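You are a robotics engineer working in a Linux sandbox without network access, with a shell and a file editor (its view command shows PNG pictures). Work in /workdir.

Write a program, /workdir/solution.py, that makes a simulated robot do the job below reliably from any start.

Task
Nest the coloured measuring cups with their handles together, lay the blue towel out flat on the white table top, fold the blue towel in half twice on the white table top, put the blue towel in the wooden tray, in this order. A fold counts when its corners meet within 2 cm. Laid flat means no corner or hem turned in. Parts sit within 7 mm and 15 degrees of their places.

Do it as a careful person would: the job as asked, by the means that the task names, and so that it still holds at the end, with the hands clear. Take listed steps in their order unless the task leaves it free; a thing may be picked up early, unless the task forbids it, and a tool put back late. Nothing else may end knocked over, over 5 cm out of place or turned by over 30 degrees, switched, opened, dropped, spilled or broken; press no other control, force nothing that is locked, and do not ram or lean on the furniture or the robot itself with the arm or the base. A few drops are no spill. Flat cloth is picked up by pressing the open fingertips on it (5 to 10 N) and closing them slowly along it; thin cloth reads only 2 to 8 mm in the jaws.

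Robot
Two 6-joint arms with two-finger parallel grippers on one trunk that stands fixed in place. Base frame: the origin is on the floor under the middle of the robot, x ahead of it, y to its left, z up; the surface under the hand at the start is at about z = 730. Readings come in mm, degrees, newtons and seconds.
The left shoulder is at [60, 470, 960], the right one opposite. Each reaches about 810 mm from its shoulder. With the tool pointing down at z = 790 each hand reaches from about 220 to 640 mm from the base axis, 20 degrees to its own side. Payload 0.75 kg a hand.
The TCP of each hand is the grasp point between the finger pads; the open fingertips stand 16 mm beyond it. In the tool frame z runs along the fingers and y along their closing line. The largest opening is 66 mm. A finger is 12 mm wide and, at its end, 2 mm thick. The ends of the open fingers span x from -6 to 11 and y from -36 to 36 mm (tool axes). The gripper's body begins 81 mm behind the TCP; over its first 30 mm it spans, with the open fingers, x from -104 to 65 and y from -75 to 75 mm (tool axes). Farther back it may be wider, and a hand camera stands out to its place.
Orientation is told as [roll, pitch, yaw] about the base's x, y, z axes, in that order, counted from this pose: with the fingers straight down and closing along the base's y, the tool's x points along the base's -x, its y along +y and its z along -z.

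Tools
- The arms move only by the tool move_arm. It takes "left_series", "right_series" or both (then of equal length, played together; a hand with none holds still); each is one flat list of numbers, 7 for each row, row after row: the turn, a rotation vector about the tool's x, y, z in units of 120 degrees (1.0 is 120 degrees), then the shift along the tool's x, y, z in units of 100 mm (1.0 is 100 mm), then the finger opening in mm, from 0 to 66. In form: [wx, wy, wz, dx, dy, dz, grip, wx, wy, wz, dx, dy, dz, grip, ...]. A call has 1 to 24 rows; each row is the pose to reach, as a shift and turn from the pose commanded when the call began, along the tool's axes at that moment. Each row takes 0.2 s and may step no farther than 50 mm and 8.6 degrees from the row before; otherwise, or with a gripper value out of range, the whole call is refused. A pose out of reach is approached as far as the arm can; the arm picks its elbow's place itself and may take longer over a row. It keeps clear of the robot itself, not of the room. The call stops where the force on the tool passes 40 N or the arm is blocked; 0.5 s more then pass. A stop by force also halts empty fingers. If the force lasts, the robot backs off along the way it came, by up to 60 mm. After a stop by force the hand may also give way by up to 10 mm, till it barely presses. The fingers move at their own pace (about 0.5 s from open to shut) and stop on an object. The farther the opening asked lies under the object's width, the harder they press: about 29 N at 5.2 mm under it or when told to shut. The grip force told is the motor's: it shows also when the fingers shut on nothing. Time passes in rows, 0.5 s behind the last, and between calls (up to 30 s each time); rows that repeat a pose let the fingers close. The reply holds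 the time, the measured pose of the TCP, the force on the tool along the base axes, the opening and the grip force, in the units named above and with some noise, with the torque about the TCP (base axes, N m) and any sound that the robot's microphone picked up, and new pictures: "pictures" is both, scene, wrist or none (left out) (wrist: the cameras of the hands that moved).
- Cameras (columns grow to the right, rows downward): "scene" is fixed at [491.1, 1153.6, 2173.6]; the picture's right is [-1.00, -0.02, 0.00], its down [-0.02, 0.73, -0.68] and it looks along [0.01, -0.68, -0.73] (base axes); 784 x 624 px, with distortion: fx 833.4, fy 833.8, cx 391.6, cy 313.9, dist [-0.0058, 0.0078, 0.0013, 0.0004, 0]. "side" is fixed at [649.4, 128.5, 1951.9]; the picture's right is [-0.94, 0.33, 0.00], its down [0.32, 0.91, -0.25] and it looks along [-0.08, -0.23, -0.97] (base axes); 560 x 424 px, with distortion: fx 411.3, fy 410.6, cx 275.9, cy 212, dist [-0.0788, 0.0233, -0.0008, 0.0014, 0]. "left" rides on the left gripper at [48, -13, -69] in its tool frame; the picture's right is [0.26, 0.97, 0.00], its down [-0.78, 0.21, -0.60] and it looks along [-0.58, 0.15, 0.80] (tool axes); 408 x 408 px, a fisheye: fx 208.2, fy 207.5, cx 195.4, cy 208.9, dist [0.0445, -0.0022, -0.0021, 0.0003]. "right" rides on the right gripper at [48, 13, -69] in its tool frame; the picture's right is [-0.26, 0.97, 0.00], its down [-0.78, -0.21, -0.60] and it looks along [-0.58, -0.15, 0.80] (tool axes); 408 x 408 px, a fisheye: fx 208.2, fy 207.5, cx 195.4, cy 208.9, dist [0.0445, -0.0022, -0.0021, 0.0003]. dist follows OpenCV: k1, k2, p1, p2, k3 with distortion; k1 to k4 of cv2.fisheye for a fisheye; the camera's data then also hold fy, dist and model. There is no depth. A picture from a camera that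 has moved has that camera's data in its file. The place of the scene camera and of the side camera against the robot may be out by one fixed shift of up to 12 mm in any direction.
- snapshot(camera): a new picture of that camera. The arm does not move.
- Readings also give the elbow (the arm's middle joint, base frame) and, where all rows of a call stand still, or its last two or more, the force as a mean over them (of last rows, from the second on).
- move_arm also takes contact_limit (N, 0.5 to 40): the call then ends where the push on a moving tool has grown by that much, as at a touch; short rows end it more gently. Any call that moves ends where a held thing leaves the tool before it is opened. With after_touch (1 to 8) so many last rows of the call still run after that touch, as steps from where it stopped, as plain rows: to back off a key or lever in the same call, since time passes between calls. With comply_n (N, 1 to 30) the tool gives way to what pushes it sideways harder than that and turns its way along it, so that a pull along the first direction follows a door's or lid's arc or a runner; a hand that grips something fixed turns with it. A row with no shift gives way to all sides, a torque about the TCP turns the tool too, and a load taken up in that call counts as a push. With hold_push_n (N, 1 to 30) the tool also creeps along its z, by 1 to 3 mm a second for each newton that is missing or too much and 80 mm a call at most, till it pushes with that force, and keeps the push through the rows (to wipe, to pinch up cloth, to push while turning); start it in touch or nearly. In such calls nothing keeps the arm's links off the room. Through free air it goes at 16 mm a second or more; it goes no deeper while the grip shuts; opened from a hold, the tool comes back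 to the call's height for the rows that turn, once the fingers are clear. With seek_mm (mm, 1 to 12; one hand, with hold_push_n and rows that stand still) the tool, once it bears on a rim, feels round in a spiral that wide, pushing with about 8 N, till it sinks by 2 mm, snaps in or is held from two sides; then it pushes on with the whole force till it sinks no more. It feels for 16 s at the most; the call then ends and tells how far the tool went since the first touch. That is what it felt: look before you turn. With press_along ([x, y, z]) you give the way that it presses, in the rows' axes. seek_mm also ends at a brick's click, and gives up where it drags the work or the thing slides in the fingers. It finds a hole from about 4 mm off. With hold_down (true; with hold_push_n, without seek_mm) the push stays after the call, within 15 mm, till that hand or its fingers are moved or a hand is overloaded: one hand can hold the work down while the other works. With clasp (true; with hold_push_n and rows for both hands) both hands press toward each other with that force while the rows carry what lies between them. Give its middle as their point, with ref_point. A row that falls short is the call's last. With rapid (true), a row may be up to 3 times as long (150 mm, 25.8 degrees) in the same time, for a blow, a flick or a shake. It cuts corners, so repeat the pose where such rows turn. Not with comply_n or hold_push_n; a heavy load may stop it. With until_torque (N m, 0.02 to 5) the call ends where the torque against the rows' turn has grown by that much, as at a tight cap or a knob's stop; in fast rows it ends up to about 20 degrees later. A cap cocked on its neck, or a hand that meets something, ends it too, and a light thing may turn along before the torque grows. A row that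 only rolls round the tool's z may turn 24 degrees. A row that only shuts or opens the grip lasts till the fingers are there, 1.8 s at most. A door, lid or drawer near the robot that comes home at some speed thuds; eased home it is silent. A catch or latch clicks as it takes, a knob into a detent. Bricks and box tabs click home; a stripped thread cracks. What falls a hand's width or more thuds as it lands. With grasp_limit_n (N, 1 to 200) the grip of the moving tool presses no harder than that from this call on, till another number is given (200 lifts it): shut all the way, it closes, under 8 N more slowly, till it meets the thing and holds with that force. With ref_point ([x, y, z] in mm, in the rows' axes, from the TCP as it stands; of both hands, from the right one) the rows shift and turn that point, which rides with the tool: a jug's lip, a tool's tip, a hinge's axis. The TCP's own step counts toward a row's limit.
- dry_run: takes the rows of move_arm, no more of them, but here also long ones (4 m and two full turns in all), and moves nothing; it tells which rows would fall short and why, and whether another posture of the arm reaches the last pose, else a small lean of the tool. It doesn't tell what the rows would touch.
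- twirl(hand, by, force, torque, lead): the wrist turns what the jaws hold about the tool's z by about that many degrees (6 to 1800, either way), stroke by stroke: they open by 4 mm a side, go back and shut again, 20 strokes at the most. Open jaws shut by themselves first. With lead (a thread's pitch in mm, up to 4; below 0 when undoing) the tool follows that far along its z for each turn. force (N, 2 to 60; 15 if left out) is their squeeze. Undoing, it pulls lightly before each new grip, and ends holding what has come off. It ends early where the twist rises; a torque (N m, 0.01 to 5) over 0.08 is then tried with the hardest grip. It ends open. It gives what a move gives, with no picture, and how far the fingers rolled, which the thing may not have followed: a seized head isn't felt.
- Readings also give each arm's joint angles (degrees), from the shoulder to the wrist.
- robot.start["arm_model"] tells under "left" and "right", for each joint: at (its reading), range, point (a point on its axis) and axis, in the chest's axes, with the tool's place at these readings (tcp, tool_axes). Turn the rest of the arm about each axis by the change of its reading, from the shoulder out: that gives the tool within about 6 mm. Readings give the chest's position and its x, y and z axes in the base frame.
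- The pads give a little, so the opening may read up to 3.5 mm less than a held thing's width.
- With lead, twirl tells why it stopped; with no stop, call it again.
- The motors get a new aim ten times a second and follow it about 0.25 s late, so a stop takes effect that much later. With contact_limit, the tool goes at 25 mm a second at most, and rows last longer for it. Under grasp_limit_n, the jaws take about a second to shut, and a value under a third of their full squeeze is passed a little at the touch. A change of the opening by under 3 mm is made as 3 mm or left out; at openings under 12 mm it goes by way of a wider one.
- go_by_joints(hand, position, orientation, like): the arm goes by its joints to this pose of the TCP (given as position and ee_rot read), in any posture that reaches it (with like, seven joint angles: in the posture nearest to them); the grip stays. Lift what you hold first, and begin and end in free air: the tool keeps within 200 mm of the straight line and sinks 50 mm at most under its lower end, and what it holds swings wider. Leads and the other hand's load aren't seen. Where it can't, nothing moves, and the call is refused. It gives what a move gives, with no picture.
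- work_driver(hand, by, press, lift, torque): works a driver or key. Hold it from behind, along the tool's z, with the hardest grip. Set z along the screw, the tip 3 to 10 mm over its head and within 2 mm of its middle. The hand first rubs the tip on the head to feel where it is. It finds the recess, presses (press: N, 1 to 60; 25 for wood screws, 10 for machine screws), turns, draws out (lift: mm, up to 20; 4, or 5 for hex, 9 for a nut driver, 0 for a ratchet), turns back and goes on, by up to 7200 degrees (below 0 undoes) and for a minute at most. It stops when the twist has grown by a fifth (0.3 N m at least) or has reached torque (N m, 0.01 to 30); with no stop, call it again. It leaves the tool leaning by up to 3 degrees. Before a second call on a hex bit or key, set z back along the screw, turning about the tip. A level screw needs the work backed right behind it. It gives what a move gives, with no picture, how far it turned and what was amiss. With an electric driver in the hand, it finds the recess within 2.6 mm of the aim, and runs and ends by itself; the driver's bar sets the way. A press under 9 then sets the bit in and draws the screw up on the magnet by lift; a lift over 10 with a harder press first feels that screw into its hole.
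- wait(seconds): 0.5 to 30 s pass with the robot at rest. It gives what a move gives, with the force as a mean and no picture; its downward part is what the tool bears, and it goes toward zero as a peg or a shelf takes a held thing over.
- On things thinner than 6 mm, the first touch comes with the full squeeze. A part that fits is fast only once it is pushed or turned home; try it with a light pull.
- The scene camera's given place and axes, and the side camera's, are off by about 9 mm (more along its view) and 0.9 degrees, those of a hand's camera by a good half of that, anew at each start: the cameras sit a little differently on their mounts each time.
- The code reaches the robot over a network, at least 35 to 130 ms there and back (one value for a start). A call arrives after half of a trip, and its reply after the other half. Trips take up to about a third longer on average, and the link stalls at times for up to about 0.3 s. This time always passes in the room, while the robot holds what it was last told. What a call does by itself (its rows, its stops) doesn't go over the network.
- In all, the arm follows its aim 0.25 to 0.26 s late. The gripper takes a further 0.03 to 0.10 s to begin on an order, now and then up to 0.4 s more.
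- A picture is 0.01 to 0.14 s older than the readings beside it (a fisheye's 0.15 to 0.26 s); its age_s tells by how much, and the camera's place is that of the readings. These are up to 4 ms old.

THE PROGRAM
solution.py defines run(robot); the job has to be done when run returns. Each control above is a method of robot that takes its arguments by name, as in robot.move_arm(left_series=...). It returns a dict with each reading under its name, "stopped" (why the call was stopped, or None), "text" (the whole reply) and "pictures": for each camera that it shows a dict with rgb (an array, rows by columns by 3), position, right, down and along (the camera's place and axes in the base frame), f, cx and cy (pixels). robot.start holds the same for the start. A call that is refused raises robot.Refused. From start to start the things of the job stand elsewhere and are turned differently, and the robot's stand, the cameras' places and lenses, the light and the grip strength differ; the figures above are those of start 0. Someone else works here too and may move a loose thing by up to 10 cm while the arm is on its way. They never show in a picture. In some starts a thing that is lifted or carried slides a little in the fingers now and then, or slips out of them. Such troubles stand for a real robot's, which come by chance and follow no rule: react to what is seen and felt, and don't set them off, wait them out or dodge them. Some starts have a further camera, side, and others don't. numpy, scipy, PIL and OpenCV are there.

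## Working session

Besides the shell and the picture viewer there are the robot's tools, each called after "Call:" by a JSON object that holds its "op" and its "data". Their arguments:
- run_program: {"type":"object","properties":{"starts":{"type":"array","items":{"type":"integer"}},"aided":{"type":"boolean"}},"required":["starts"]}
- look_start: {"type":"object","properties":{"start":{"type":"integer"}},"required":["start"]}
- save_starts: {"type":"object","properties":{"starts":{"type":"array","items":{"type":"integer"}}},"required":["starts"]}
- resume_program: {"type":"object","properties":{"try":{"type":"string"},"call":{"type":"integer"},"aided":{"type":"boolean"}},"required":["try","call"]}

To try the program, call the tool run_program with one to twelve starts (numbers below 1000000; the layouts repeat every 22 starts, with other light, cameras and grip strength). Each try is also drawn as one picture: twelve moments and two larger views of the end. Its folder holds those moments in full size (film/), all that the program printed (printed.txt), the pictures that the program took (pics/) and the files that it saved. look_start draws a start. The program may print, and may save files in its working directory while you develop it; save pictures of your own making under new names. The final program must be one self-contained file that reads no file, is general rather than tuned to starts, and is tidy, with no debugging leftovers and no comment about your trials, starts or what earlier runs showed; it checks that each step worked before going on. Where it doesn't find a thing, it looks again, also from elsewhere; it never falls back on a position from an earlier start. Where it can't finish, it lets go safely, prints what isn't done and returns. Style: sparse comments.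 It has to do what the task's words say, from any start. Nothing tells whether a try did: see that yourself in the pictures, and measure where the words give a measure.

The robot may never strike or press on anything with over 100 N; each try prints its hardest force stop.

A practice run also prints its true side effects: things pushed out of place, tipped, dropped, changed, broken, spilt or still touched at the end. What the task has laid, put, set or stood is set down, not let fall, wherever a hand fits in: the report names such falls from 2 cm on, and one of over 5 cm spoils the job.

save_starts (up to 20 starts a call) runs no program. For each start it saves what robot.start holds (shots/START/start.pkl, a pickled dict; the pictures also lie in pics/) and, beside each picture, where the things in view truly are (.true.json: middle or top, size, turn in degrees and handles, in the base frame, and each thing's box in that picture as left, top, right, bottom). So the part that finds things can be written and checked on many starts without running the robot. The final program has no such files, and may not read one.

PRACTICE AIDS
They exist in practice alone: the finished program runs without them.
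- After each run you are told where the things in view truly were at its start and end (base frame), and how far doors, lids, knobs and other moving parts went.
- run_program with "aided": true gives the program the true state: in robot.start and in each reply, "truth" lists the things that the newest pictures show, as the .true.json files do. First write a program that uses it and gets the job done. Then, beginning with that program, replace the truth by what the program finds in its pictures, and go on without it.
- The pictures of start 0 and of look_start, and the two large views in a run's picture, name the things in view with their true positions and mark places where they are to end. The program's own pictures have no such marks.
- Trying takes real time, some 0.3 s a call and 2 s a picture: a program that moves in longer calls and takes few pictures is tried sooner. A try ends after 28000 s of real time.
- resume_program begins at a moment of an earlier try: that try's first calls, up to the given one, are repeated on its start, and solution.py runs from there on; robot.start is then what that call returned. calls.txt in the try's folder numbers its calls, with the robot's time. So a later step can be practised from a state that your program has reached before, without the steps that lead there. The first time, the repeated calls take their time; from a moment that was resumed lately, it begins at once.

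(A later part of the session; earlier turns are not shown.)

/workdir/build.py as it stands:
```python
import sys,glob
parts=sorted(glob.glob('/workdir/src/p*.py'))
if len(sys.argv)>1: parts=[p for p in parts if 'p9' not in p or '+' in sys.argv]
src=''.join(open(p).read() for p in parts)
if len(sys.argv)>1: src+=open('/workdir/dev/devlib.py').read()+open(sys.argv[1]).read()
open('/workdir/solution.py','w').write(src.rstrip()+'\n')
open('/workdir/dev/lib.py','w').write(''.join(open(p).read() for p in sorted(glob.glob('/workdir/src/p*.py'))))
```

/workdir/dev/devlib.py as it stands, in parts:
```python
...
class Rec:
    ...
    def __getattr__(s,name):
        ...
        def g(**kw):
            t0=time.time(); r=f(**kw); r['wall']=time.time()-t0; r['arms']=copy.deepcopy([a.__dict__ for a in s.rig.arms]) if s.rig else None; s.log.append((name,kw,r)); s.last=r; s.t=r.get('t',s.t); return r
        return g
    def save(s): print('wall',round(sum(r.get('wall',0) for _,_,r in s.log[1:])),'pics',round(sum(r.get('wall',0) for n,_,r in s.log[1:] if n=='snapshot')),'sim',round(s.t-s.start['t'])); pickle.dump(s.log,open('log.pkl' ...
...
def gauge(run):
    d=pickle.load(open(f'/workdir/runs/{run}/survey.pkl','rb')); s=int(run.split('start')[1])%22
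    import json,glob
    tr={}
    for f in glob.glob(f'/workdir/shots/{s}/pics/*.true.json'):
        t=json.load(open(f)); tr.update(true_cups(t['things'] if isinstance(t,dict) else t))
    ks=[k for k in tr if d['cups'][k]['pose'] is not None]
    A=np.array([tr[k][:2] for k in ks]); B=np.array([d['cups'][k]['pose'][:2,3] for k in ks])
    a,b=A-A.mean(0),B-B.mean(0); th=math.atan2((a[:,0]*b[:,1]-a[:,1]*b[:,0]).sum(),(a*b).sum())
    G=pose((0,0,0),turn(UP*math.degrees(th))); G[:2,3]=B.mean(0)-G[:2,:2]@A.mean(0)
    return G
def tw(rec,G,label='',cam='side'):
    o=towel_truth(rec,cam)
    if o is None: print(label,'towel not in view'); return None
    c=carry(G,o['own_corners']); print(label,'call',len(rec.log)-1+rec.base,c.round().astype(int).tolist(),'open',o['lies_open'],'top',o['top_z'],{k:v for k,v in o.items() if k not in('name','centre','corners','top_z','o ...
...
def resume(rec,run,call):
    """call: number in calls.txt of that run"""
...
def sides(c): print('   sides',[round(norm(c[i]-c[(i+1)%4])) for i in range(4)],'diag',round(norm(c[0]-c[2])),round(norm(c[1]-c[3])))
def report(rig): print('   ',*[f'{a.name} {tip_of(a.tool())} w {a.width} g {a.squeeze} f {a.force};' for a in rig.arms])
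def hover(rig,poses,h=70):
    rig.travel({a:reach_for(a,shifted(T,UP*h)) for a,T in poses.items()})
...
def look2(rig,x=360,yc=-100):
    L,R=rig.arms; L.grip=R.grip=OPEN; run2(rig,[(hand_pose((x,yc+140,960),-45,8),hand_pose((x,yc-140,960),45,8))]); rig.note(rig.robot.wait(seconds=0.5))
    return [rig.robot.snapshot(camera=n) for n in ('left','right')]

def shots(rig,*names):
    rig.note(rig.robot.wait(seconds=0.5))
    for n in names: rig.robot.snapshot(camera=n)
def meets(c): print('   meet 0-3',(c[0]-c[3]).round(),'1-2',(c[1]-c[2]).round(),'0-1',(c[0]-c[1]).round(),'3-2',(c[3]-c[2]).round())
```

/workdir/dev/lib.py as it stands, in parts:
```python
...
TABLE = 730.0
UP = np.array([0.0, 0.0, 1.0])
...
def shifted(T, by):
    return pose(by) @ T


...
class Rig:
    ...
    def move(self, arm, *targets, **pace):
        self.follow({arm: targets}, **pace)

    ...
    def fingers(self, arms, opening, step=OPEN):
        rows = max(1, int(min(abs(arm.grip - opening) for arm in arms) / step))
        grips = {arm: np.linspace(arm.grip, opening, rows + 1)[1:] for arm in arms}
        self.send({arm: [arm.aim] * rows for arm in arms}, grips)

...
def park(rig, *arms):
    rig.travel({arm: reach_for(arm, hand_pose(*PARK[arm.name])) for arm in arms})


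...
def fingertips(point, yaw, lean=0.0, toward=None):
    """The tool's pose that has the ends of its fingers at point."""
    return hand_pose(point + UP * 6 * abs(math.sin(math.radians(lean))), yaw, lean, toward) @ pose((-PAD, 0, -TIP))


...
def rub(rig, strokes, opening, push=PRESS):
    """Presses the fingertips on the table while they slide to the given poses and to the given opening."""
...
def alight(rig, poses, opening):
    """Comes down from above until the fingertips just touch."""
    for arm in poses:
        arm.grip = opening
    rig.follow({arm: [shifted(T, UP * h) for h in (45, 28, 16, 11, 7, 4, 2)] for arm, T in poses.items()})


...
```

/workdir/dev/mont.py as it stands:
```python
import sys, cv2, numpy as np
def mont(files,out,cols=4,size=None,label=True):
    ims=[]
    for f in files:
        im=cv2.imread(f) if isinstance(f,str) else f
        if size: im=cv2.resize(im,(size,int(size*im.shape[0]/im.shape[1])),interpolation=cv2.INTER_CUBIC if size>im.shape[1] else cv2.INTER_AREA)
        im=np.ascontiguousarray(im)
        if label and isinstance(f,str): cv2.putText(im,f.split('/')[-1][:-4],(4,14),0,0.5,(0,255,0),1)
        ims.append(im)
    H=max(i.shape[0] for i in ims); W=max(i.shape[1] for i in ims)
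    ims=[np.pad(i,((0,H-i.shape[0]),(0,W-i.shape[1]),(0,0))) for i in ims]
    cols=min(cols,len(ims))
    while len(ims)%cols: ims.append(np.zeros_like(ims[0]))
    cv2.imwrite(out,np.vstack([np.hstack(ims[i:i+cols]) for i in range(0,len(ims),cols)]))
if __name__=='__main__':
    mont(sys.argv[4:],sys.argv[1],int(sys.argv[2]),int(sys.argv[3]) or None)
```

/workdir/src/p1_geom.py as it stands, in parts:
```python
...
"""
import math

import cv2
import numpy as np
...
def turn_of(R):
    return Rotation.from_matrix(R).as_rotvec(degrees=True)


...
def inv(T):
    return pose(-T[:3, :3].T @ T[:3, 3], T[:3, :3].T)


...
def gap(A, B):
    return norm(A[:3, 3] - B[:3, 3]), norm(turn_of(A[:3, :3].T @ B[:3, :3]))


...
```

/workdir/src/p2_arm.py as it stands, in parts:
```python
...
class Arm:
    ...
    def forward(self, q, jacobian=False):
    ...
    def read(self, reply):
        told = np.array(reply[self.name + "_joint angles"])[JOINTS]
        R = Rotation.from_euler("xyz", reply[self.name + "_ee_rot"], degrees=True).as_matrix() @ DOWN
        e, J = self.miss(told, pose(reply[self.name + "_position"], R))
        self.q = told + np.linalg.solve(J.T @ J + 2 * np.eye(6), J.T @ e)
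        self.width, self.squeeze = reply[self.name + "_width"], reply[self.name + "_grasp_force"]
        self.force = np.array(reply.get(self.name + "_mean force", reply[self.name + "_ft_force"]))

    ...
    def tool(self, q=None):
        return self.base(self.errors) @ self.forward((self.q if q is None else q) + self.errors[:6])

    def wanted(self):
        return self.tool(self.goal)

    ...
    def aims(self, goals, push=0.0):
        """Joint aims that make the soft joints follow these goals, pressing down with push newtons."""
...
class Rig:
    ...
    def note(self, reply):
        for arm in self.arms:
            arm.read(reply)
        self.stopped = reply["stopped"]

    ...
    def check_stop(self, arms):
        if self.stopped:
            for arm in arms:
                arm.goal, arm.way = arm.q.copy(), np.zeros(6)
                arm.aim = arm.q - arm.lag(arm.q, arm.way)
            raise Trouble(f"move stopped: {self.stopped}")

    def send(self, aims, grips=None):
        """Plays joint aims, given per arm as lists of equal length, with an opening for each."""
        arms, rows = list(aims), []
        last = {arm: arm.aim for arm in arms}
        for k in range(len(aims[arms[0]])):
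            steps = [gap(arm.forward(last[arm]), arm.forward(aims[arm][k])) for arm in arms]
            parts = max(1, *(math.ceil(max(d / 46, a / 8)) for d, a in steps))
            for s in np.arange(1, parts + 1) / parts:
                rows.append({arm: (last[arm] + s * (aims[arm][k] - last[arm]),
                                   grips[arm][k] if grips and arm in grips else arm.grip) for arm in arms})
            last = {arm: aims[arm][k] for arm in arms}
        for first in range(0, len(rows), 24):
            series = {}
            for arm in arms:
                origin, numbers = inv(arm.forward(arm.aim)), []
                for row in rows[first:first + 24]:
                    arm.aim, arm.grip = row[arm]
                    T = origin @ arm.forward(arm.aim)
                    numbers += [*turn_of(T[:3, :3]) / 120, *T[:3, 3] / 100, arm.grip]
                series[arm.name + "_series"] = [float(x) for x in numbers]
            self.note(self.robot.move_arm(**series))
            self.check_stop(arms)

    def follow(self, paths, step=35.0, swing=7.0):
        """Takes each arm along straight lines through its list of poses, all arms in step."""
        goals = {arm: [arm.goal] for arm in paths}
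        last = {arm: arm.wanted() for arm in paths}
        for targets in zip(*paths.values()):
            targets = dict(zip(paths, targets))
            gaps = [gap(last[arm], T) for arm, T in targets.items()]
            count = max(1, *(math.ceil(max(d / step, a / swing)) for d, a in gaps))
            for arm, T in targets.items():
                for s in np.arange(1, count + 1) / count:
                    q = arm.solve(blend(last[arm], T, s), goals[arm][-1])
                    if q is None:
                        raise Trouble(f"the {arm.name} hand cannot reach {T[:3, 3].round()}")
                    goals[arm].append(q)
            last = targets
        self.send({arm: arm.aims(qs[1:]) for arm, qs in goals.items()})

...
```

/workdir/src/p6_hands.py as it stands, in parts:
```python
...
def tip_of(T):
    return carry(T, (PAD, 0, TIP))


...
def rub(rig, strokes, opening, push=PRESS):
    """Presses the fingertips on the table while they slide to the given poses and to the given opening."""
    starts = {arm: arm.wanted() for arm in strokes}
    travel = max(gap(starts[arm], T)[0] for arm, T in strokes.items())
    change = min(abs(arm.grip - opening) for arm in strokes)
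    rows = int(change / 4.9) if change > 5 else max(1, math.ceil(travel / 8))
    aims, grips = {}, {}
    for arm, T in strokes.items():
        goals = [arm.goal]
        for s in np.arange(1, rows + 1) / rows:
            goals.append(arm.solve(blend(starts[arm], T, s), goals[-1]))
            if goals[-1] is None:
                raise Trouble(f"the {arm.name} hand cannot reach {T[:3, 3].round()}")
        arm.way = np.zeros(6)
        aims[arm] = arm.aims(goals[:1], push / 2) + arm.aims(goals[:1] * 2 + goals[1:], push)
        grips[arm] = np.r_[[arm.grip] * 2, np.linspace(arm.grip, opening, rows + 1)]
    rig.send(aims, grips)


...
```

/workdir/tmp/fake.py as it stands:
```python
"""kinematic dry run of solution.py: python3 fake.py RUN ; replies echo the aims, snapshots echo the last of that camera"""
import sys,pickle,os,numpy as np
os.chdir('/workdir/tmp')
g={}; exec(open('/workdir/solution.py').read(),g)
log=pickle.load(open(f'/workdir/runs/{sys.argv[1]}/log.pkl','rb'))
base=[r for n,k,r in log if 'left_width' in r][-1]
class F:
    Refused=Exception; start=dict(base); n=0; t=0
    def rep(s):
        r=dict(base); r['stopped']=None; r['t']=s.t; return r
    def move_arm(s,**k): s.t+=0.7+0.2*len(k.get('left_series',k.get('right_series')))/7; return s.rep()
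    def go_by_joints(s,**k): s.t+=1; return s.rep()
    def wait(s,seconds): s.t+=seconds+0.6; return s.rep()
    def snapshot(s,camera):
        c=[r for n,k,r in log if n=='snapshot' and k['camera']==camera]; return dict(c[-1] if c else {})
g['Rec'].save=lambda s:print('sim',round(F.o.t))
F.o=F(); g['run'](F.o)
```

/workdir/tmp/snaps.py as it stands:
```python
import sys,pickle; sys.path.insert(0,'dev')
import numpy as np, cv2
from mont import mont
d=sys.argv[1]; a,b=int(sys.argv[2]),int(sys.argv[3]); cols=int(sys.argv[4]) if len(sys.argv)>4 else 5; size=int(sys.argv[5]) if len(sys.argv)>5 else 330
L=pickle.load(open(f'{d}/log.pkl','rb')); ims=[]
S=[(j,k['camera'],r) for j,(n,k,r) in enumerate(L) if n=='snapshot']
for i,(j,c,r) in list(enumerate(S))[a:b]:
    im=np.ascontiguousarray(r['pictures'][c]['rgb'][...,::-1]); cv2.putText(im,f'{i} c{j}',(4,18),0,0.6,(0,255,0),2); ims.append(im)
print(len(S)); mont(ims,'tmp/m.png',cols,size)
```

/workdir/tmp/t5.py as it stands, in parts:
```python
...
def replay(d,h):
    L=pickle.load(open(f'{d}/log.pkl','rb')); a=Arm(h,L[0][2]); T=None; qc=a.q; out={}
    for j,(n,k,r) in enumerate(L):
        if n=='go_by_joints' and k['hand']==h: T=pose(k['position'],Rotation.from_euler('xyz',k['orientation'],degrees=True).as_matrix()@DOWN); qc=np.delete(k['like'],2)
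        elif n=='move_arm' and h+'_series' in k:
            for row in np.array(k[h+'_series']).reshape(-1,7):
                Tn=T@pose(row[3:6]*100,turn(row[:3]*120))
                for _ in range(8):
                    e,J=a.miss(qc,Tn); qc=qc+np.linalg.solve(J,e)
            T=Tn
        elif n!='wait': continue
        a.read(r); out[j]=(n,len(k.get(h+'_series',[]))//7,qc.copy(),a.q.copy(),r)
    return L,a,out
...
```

```bash
cd /workdir; python3 tmp/snaps.py runs/026_start0 1 17 4 420
```

```text
1Traceback (most recent call last):
  File "/workdir/tmp/snaps.py", line 9, in <module>
    print(len(S)); mont(ims,'tmp/m.png',cols,size)
                   ~~~~^^^^^^^^^^^^^^^^^^^^^^^^^^^
  File "/workdir/dev/mont.py", line 10, in mont
    H=max(i.shape[0] for i in ims); W=max(i.shape[1] for i in ims)
ValueError: max() iterable argument is empty
```

View /workdir/tmp/m.png

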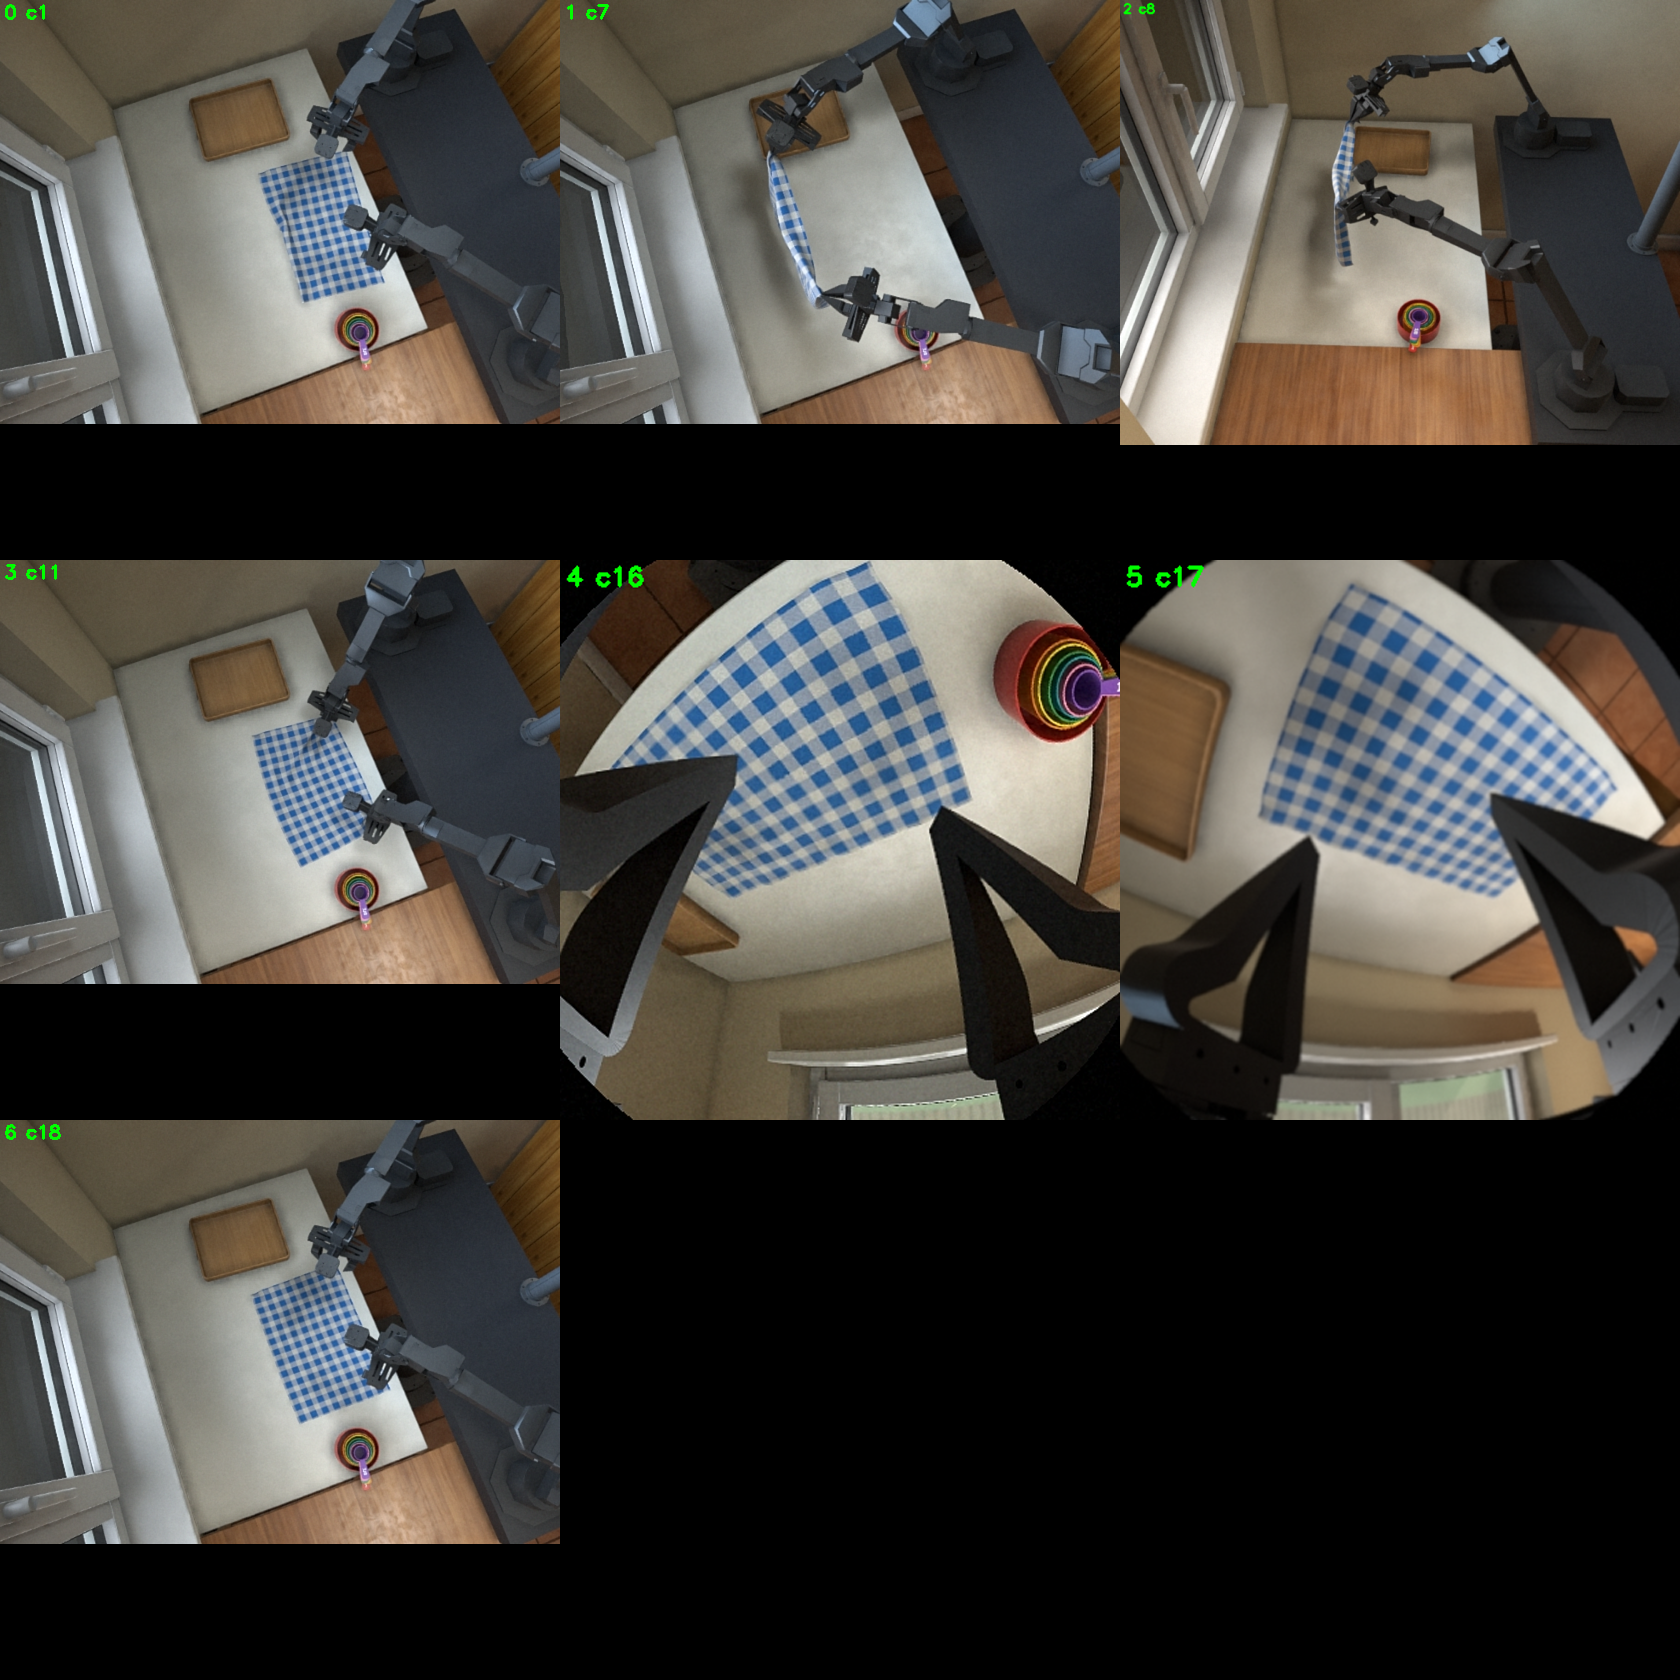

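```bash
cd /workdir; python3 - <<'EOF'
import pickle,numpy as np,glob
np.set_printoptions(precision=2,suppress=True,linewidth=200)
L=pickle.load(open('runs/026_start0/log.pkl','rb'))
for n,k,r in L[-2:]:
    print(n,{a:np.array(b).reshape(-1,7)[:,[3,4,5,6]].tolist()[::3] for a,b in k.items()}); print(r['text']); print([x for x in r])
for f in sorted(glob.glob('runs/*/log.pkl')):
    try: L=pickle.load(open(f,'rb'))
    except Exception as e: continue
    for i,e in enumerate(L):
        if len(e)==3 and isinstance(e[2],dict) and e[2].get('stopped'): print(f,i,e[2]['stopped'],e[2].get('left_width'),e[2].get('right_width'),[x[0] for x in L[i+1:i+4]])
EOF
```

```text
move_arm {'left_series': [[0.17197955358066394, -0.03358407686267242, 0.25575562761328, 50.0], [0.2879545142535494, 0.014564129757087586, 0.5209932708801489, 50.0], [0.331908697018701, 0.016530416892567245, 0.600428439025028, 50.0]], 'right_series': [[0.005640397015587269, 0.0446967493278612, 0.2959730655078715, 50.0], [0.028178895995706343, 0.04569127145802554, 0.6358708053209932, 50.0], [0.012227105916297774, -0.011021928257225682, 0.6847792068487718, 50.0]]}
t: 591.1
left_position: [550.1, 107.3, 755.9]
left_ee_rot: [-0.2, -27.8, -84.6]
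left_ft_force: [-3.2, 1.2, 2.4]
left_torque: [0.1, 0.13, -0.11]
left_width: 49.9
left_grasp_force: 0.1
left_joint angles: [29.2, 57.9, 0.0, 59.2, 29.9, 50.6, -72.3]
left_elbow: [309.0, 330.1, 1068.8]
right_position: [550.8, -289.9, 748.6]
right_ee_rot: [-0.2, -3.3, 90.1]
right_ft_force: [-7.3, -3.7, 4.5]
right_torque: [-0.06, 0.17, 0.01]
right_width: 50.2
right_grasp_force: 0.2
right_joint angles: [19.0, 49.3, 0.0, 73.5, 3.6, 56.0, -73.1]
right_elbow: [311.9, -383.1, 1110.9]
left joints allow a turn about the tool's z of: [100.0, -240.0]
right joints allow a turn about the tool's z of: [240.0, -100.0]
chest position: [0.1, 0.0, 959.9]
chest axes: [[1.0, 0.0, 0.0], [0.0, 1.0, 0.0], [0.0, 0.0, 1.0]]
['stopped', 'text', 't', 'left_position', 'left_ee_rot', 'left_ft_force', 'left_torque', 'left_width', 'left_grasp_force', 'left_joint angles', 'left_elbow', 'right_position', 'right_ee_rot', 'right_ft_force', 'right_torque', 'right_width', 'right_grasp_force', 'right_joint angles', 'right_elbow', "left joints allow a turn about the tool's z of", "right joints allow a turn about the tool's z of", 'chest position', 'chest axes', 'truth', 'pictures', 'wall', 'arms']
move_arm {'left_series': [[-0.008743235354658055, -0.030697437391504535, -0.027286033155237418, 50.0], [0.13315782072716445, -0.09775356789496073, 0.1339711787195108, 45.0], [0.1360977009655767, -0.0977577835441673, 0.1392145411962133, 30.0], [0.13903749902228185, -0.09776213920184659, 0.14445793441192906, 15.0], [0.1419772140488152, -0.09776663581084905, 0.14970135875635948, 0.0]], 'right_series': [[0.01603289744207899, 0.02088036206455854, -0.03303597946308173, 50.0], [0.0481566772376803, 0.08603770888131862, 0.1265007315404455, 45.0], [0.04857158767808528, 0.08617904003028798, 0.1324866222414198, 30.0], [0.048986479623080184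, 0.08632041775614767, 0.13847252593248754, 15.0], [0.04940135209485732, 0.08646184267552486, 0.14445844253813334, 0.0]]}
t: 595.6
left_position: [548.4, 107.3, 754.2]
left_ee_rot: [-1.1, -27.7, -83.8]
left_ft_force: [-1.6, 0.9, 4.8]
left_torque: [0.11, 0.08, -0.09]
left_width: 20.3
left_grasp_force: 0.2
left_joint angles: [29.2, 58.0, 0.0, 59.2, 30.1, 51.0, -71.7]
left_elbow: [310.1, 329.9, 1068.0]
right_position: [551.0, -289.7, 748.3]
right_ee_rot: [-0.3, -3.4, 89.9]
right_ft_force: [2.3, 0.6, 5.8]
right_torque: [-0.11, 0.2, 0.01]
right_width: 20.8
right_grasp_force: 0.0
right_joint angles: [19.0, 49.3, 0.0, 73.6, 3.7, 55.9, -73.0]
right_elbow: [311.9, -383.1, 1110.9]
left joints allow a turn about the tool's z of: [100.0, -240.0]
right joints allow a turn about the tool's z of: [240.0, -100.0]
chest position: [-0.1, 0.1, 959.9]
chest axes: [[1.0, 0.0, 0.0002], [0.0, 1.0, -0.0001], [-0.0002, 0.0001, 1.0]]
stopped in row 9 (right hand): the held thing left the tool; the commanded pose is now the measured one
['stopped', 'text', 't', 'left_position', 'left_ee_rot', 'left_ft_force', 'left_torque', 'left_width', 'left_grasp_force', 'left_joint angles', 'left_elbow', 'right_position', 'right_ee_rot', 'right_ft_force', 'right_torque', 'right_width', 'right_grasp_force', 'right_joint angles', 'right_elbow', "left joints allow a turn about the tool's z of", "right joints allow a turn about the tool's z of", 'chest position', 'chest axes', 'stopped in row 9 (right hand)', 'truth', 'pictures', 'wall', 'arms']Traceback (most recent call last):
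  File "<stdin>", line 10, in <module>
KeyError: 2
```

```bash
cd /workdir; python3 - <<'EOF'
import pickle,numpy as np,glob
for f in sorted(glob.glob('runs/*/log.pkl')):
    try: L=pickle.load(open(f,'rb'))
    except Exception as e: continue
    for i,e in enumerate(L):
        if isinstance(e,tuple) and len(e)==3 and isinstance(e[2],dict) and e[2].get('stopped'): print(f[5:8],i,e[2]['stopped'][:70],e[2].get('left_width'),e[2].get('right_width'),[x[0] for x in L[i+1:i+3]])
EOF
```

```text
013 14 stopped in row 4 (left hand): the held thing left the tool; the comman 0.0 1.8 []
014 11 stopped in row 8 (left hand): the held thing left the tool; the comman 7.0 1.8 []
015 11 stopped in row 9 (left hand): the held thing left the tool; the comman 3.6 1.8 ['wait', 'snapshot']
015 23 stopped in row 8 (left hand): the held thing left the tool; the comman 7.8 1.8 ['wait', 'snapshot']
019 12 stopped in row 4 (left hand): the held thing left the tool; the comman 0.0 1.8 []
026 4 stopped in row 9 (right hand): the held thing left the tool; the comma 20.3 20.8 []
```

```bash
cd /workdir; python3 - <<'EOF'
import re
p='src/p2_arm.py'; s=open(p).read()
old=s[s.index("    def send(self"):s.index("    def follow(self")]
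new='''    def send(self, aims, grips=None, landed=False):
        """Plays joint aims, given per arm as lists of equal length, with an opening for each.

        Cloth that buckles between fingers on the table counts as lost now and then; landed plays on through that.
        """
        arms, rows = list(aims), []
        last = {arm: arm.aim for arm in arms}
        for k in range(len(aims[arms[0]])):
            steps = [gap(arm.forward(last[arm]), arm.forward(aims[arm][k])) for arm in arms]
            parts = max(1, *(math.ceil(max(d / 46, a / 8)) for d, a in steps))
            for s in np.arange(1, parts + 1) / parts:
                rows.append({arm: (last[arm] + s * (aims[arm][k] - last[arm]),
                                   grips[arm][k] if grips and arm in grips else arm.grip) for arm in arms})
            last = {arm: aims[arm][k] for arm in arms}
        while rows:
            series, played = {}, 24
            for arm in arms:
                origin, numbers = inv(arm.forward(arm.aim)), []
                for row in rows[:played]:
                    arm.aim, arm.grip = row[arm]
                    T = origin @ arm.forward(arm.aim)
                    numbers += [*turn_of(T[:3, :3]) / 120, *T[:3, 3] / 100, arm.grip]
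                series[arm.name + "_series"] = [float(x) for x in numbers]
            self.note(self.robot.move_arm(**series))
            lost = landed and re.search(r"row (\\d+).*left the tool", self.stopped or "")
            if lost:
                played = int(lost[1])
                for arm in arms:
                    arm.aim = arm.q.copy()
            else:
                self.check_stop(arms)
            rows = rows[played:]

'''
s=s.replace(old,new); open(p,'w').write(s)
p='src/p1_geom.py'; s=open(p).read(); s=s.replace("import math\n","import math\nimport re\n"); open(p,'w').write(s)
p='src/p6_hands.py'; s=open(p).read(); s=s.replace("rig.send(aims, grips)","rig.send(aims, grips, landed=True)"); open(p,'w').write(s)
p='dev/devlib.py'; s=open(p).read(); s=s.replace("{tip_of(a.tool())} w","{tip_of(a.tool())} err {a.tool()[:3,3]-a.wanted()[:3,3]} w"); s=s.replace("s.t=r.get('t',s.t); return r","s.t=r.get('t',s.t); r.get('stopped') and print('STOP',r['stopped'][:60]); return r"); open(p,'w').write(s)
EOF
python3 build.py dev/e6.py; python3 tmp/fake.py 025_start0 2>&1 | tail -1
```

```text
sim 25
```

Call:
{"op": "resume_program", "data": {"try": "025_start0", "call": 427, "aided": true}}

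```text
start 0: the program ran to its end; ended at 622 s after 30 calls; force stops 0; side effects: none; picture: runs/027_start0/film.png
truly, at the start (base frame, mm): plastic measure middle [636.0, 111.0, 753.0], turned 6.0 degrees; plastic measure middle [681.0, -105.0, 753.0], turned 37.0 degrees; plastic measure middle [308.0, 231.0, 753.0], turned -155.0 degrees; plastic measure middle [350.0, 98.0, 752.0], turned 174.0 degrees; plastic measure middle [545.0, 270.0, 752.0], turned 146.0 degrees; plastic measure middle [519.0, -9.0, 752.0], turned -3.0 degrees; plastic measure middle [337.0, -41.0, 751.0], turned 172.0 degrees; blue towel middle [505.0, -223.0, 758.0], its own corners [[544.0, -225.0, 731.0], [477.0, -349.0, 731.0], [553.0, -265.0, 731.0], [487.0, -93.0, 731.0]], 18% lying open; white table top top [595.0, -190.0, 730.0], turned 90.0 degrees; wooden tray top [555.0, -499.0, 736.0], turned -93.0 degrees
truly, at the end (base frame, mm): plastic measure middle [452.0, 262.0, 753.0], turned 81.0 degrees; plastic measure middle [448.0, 263.0, 757.0], turned 85.0 degrees; plastic measure middle [450.0, 265.0, 761.0], turned 82.0 degrees; plastic measure middle [452.0, 267.0, 764.0], turned 79.0 degrees; plastic measure middle [452.0, 270.0, 768.0], turned 79.0 degrees; plastic measure middle [453.0, 270.0, 771.0], turned 79.0 degrees; plastic measure middle [451.0, 272.0, 775.0], turned 81.0 degrees; blue towel middle [317.0, -100.0, 734.0], its own corners [[289.0, 114.0, 745.0], [308.0, -310.0, 734.0], [255.0, -308.0, 733.0], [247.0, 108.0, 731.0]], 45% lying open; white table top top [595.0, -190.0, 730.0], turned 90.0 degrees; wooden tray top [555.0, -499.0, 736.0], turned -93.0 degrees; wooden tray middle [555.0, -499.0, 745.0], turned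 -93.0 degrees
c call 428 [[570, 119, 731], [577, -309, 731], [284, -315, 734], [279, 116, 731]] open 1.0 top 738.0 
    left [540.2 102.5 735.7] err [ 1.4 -0.4  1.2] w 49.9 g 0.1 f [-5.6  2.5  2.9]; right [ 547.2 -292.6  733.8] err [1.5 0.5 1.8] w 50.2 g 0.2 f [-6.6 -3.5  4.4];
    left [538.9 101.1 734.5] err [ 0.1 -1.7  2. ] w 2.3 g 28.7 f [-1.2 -0.4 15.3]; right [ 548.  -292.5  733.1] err [2.3 0.6 3.1] w 2.6 g 29.1 f [ 0.3  0.6 15.5];
    left [425.1 102.5 812.9] err [ 0.8 -0.3  0.6] w 2.3 g 29.2 f [ 6.9 -6.6 -2.7]; right [ 430.4 -292.5  808.1] err [ 0.4  0.6 -2.9] w 2.3 g 29.3 f [ 7.3  3.8 -3.1];
top call 437 [[424, 119, 811], [437, -300, 789], [306, -319, 734], [297, 115, 731]] open 0.56 top 822.0 
    left [330.4 100.4 743.1] err [ 1.  -2.3  3.1] w 2.3 g 29.7 f [-3.4  3.2  2.2]; right [ 336.  -291.9  742.6] err [0.9 1.  2.6] w 2.3 g 29.4 f [1.3 0.5 3. ];
down call 443 [[331, 115, 744], [354, -300, 734], [305, -317, 735], [301, 115, 731]] open 0.45 top 753.0 
   meet 0-3 [30.  0. 13.] 1-2 [49. 16. -1.] 0-1 [-23. 416.  10.] 3-2 [ -4. 432.  -4.]
open call 449 [[360, 115, 738], [366, -308, 734], [304, -316, 734], [299, 115, 731]] open 0.44 top 751.0 
   meet 0-3 [61. -1.  7.] 1-2 [62.  7.  0.] 0-1 [ -6. 423.   4.] 3-2 [ -5. 431.  -3.]
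combed call 451 [[277, 117, 737], [286, -308, 734], [251, -308, 733], [242, 108, 731]] open 0.45 top 753.0 
   meet 0-3 [35.  9.  6.] 1-2 [35.  0.  1.] 0-1 [ -9. 425.   3.] 3-2 [ -9. 416.  -2.]
released call 457 [[285, 114, 745], [305, -310, 734], [252, -308, 733], [243, 108, 731]] open 0.45 top 756.0 
   meet 0-3 [42.  6. 14.] 1-2 [53. -2.  1.] 0-1 [-20. 424.  11.] 3-2 [ -9. 416.  -2.]
wall 166 pics 26 sim 35
```

```bash
cd /workdir; cat > tmp/hs.py <<'EOF'
import sys,pickle; sys.path.insert(0,'/workdir/dev')
import numpy as np, cv2
from mont import mont
# hs.py RUN cams cols size [a b]
d='/workdir/runs/'+sys.argv[1]; cams=sys.argv[2].split(','); cols=int(sys.argv[3]); size=int(sys.argv[4])
L=pickle.load(open(f'{d}/log.pkl','rb')); ims=[]
S=[(j,k['camera'],r) for j,(n,k,r) in enumerate(L) if n=='snapshot' and k['camera'] in cams]
a,b=(int(sys.argv[5]),int(sys.argv[6])) if len(sys.argv)>5 else (0,len(S))
for i,(j,c,r) in list(enumerate(S))[a:b]:
    im=np.ascontiguousarray(r['pictures'][c]['rgb'][...,::-1])
    if c=='scene': im=np.ascontiguousarray(im[130:490,250:610])
    if c=='side': im=np.ascontiguousarray(im[60:380,130:450])
    cv2.putText(im,f'{i} c{j} {c}',(4,18),0,0.6,(0,255,0),2); ims.append(im)
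print(len(S)); mont(ims,'/workdir/tmp/m.png',cols,size)
EOF
python3 tmp/hs.py 027_start0 left,right,scene 3 380
```

```text
11
```

View /workdir/tmp/m.png

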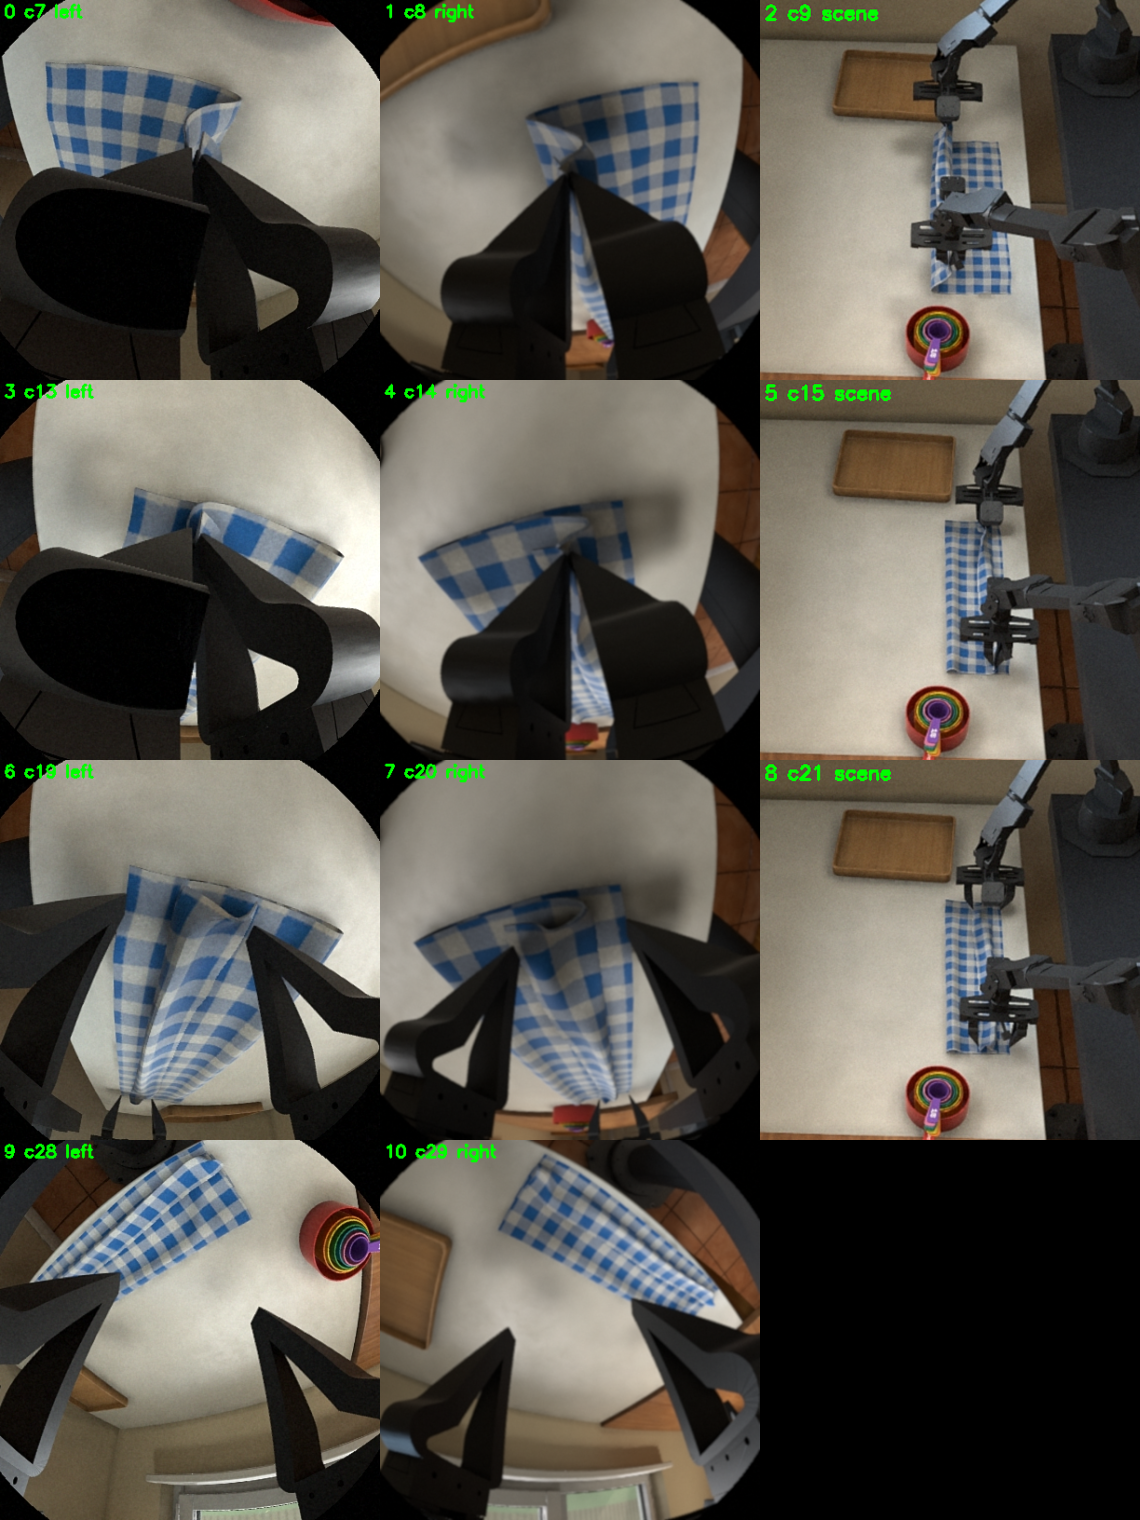

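```bash
cd /workdir; cat > dev/e7.py <<'EOF'

def run(robot):
    rec=Rec(robot)
    try:
        rig=resume(rec,'025_start0',427); G=gauge('010_start0'); L,R=rig.arms
        c=tw(rec,G,'c'); c[:,2]=TABLE; mid={L:(c[0]+c[3])/2+(0,-22,0),R:(c[1]+c[2])/2+(0,22,0)}; yaw={L:-90,R:90}
        P={a:fingertips(mid[a],yaw[a]) for a in mid}
        hover(rig,P); alight(rig,P,50); report(rig); rub(rig,P,0); report(rig)
        def way(pts,**k): rig.follow({a:[fingertips(np.array([x,mid[a][1],TABLE+z]),yaw[a],lean,0) for x,z,lean in pts] for a in P},**k)
        way([(430,10,0),(430,40,0),(440,110,0),(480,150,10)],step=20); report(rig); shots(rig,'left','right','scene'); meets(tw(rec,G,'top'))
        way([(470,125,10),(440,105,15),(400,80,25),(350,35,35),(315,10,40)],step=15); report(rig); shots(rig,'left','right','scene'); meets(tw(rec,G,'down'))
        rig.fingers([L,R],16); meets(tw(rec,G,'open'))
        rig.follow({a:[shifted(a.wanted(),(-30,0,12)),shifted(a.wanted(),(-50,0,70))] for a in P},step=15)
        look2(rig,330); c=tw(rec,G,'released'); meets(c)
        m=c.mean(0)-(72,0,0); m[2]=TABLE; P={R:fingertips(m,0)}; park(rig,L)
        hover(rig,P); alight(rig,P,60); report(rig); rub(rig,P,0); report(rig); shots(rig,'right')
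        rig.move(R,shifted(P[R],UP*10),shifted(P[R],UP*80),step=15); shots(rig,'right','scene'); meets(tw(rec,G,'lifting'))
        rig.move(R,shifted(P[R],UP*220),step=20); report(rig); shots(rig,'right','scene'); meets(tw(rec,G,'up'))
    finally: rec.save()
EOF
python3 build.py dev/e7.py; python3 tmp/fake.py 025_start0 2>&1 | tail -1
```

```text
sim 41
```

Call:
{"op": "resume_program", "data": {"try": "025_start0", "call": 427, "aided": true}}

```text
start 0: the program crashed; ended at 621 s after 28 calls; force stops 1, the hardest at 40 N; side effects: checked towel is still touched; picture: runs/028_start0/film.png
truly, at the start (base frame, mm): plastic measure middle [636.0, 111.0, 753.0], turned 6.0 degrees; plastic measure middle [681.0, -105.0, 753.0], turned 37.0 degrees; plastic measure middle [308.0, 231.0, 753.0], turned -155.0 degrees; plastic measure middle [350.0, 98.0, 752.0], turned 174.0 degrees; plastic measure middle [545.0, 270.0, 752.0], turned 146.0 degrees; plastic measure middle [519.0, -9.0, 752.0], turned -3.0 degrees; plastic measure middle [337.0, -41.0, 751.0], turned 172.0 degrees; blue towel middle [505.0, -223.0, 758.0], its own corners [[544.0, -225.0, 731.0], [477.0, -349.0, 731.0], [553.0, -265.0, 731.0], [487.0, -93.0, 731.0]], 18% lying open; white table top top [595.0, -190.0, 730.0], turned 90.0 degrees; wooden tray top [555.0, -499.0, 736.0], turned -93.0 degrees
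truly, at the end (base frame, mm): plastic measure middle [452.0, 262.0, 753.0], turned 81.0 degrees; plastic measure middle [448.0, 263.0, 757.0], turned 85.0 degrees; plastic measure middle [450.0, 265.0, 761.0], turned 82.0 degrees; plastic measure middle [452.0, 267.0, 764.0], turned 79.0 degrees; plastic measure middle [452.0, 270.0, 768.0], turned 79.0 degrees; plastic measure middle [453.0, 270.0, 771.0], turned 79.0 degrees; plastic measure middle [451.0, 272.0, 775.0], turned 81.0 degrees; blue towel middle [395.0, -89.0, 732.0], its own corners [[448.0, 129.0, 732.0], [466.0, -300.0, 732.0], [464.0, -301.0, 731.0], [444.0, 129.0, 731.0]], 50% lying open; white table top top [595.0, -190.0, 730.0], turned 90.0 degrees; wooden tray top [555.0, -499.0, 736.0], turned -93.0 degrees; wooden tray middle [555.0, -499.0, 745.0], turned -93.0 degrees
.7  3.5  6.1]; right [ 433.1 -288.7  733.2] err [2.9 1.1 3.2] w 2.1 g 29.6 f [ 1.5  0.3 11.1];
    left [481.7  93.7 894.8] err [ 1.5 -1.6 13.8] w 2.3 g 28.5 f [ 1.  -1.4 -2.4]; right [ 481.5 -290.   886.3] err [ 1.4 -0.3  5.2] w 2.1 g 29.2 f [ 0.6  1.1 -3.9];
top call 438 [[482, 120, 768], [488, -307, 758], [484, -312, 756], [475, 119, 768]] open 0.11 top 912.0 
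   meet 0-3 [7. 1. 0.] 1-2 [4. 5. 2.] 0-1 [ -6. 427.  10.] 3-2 [ -9. 431.  12.]
    left [319.6  89.9 755.2] err [ 4.4 -5.5 11.2] w 2.3 g 29.1 f [0.2 0.4 2.5]; right [ 320.4 -284.3  752.2] err [5.1 5.3 8.2] w 2.1 g 29.0 f [1.5 1.3 2.7];
down call 444 [[446, 121, 732], [448, -313, 732], [447, -314, 731], [441, 121, 731]] open 0.49 top 768.0 
   meet 0-3 [5. 0. 1.] 1-2 [1. 1. 1.] 0-1 [ -2. 434.   0.] 3-2 [ -6. 435.   0.]
open call 446 [[447, 120, 732], [449, -312, 732], [447, -314, 731], [442, 121, 731]] open 0.5 top 758.0 
   meet 0-3 [ 5. -1.  1.] 1-2 [2. 2. 1.] 0-1 [ -2. 432.   0.] 3-2 [ -5. 435.   0.]
released call 452 [[447, 120, 732], [449, -312, 732], [447, -314, 731], [442, 121, 731]] open 0.52 top 744.0 
   meet 0-3 [ 5. -1.  1.] 1-2 [2. 2. 1.] 0-1 [ -2. 432.   0.] 3-2 [ -5. 435.   0.]
STOP stopped in row 5 (right hand): the force on the tool passed 
wall 134 pics 20 sim 34
Traceback (most recent call last):
  File "solution.py", line 1158, in run
    hover(rig,P); alight(rig,P,60); report(rig); rub(rig,P,0); report(rig); shots(rig,'right')
                  ~~~~~~^^^^^^^^^^
  File "solution.py", line 982, in alight
    rig.follow({arm: [shifted(T, UP * h) for h in (45, 28, 16, 11, 7, 4, 2)] for arm, T in poses.items()})
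    ~~~~~~~~~~^^^^^^^^^^^^^^^^^^^^^^^^^^^^^^^^^^^^^^^^^^^^^^^^^^^^^^^^^^^^^^^^^^^^^^^^^^^^^^^^^^^^^^^^^^^^
  File "solution.py", line 340, in follow
    self.send({arm: arm.aims(qs[1:]) for arm, qs in goals.items()})
    ~~~~~~~~~^^^^^^^^^^^^^^^^^^^^^^^^^^^^^^^^^^^^^^^^^^^^^^^^^^^^^^
  File "solution.py", line 322, in send
    self.check_stop(arms)
    ~~~~~~~~~~~~~~~^^^^^^
  File "solution.py", line 290, in check_stop
    raise Trouble(f"move stopped: {self.stopped}")
<run_path>.Trouble: move stopped: stopped in row 5 (right hand): the force on the tool passed its limit at 40 N (the readings are from after the stop); the commanded pose is now the measured one
```

```bash
cd /workdir; python3 tmp/hs.py 028_start0 left,right,scene 4 380
```

```text
8
```

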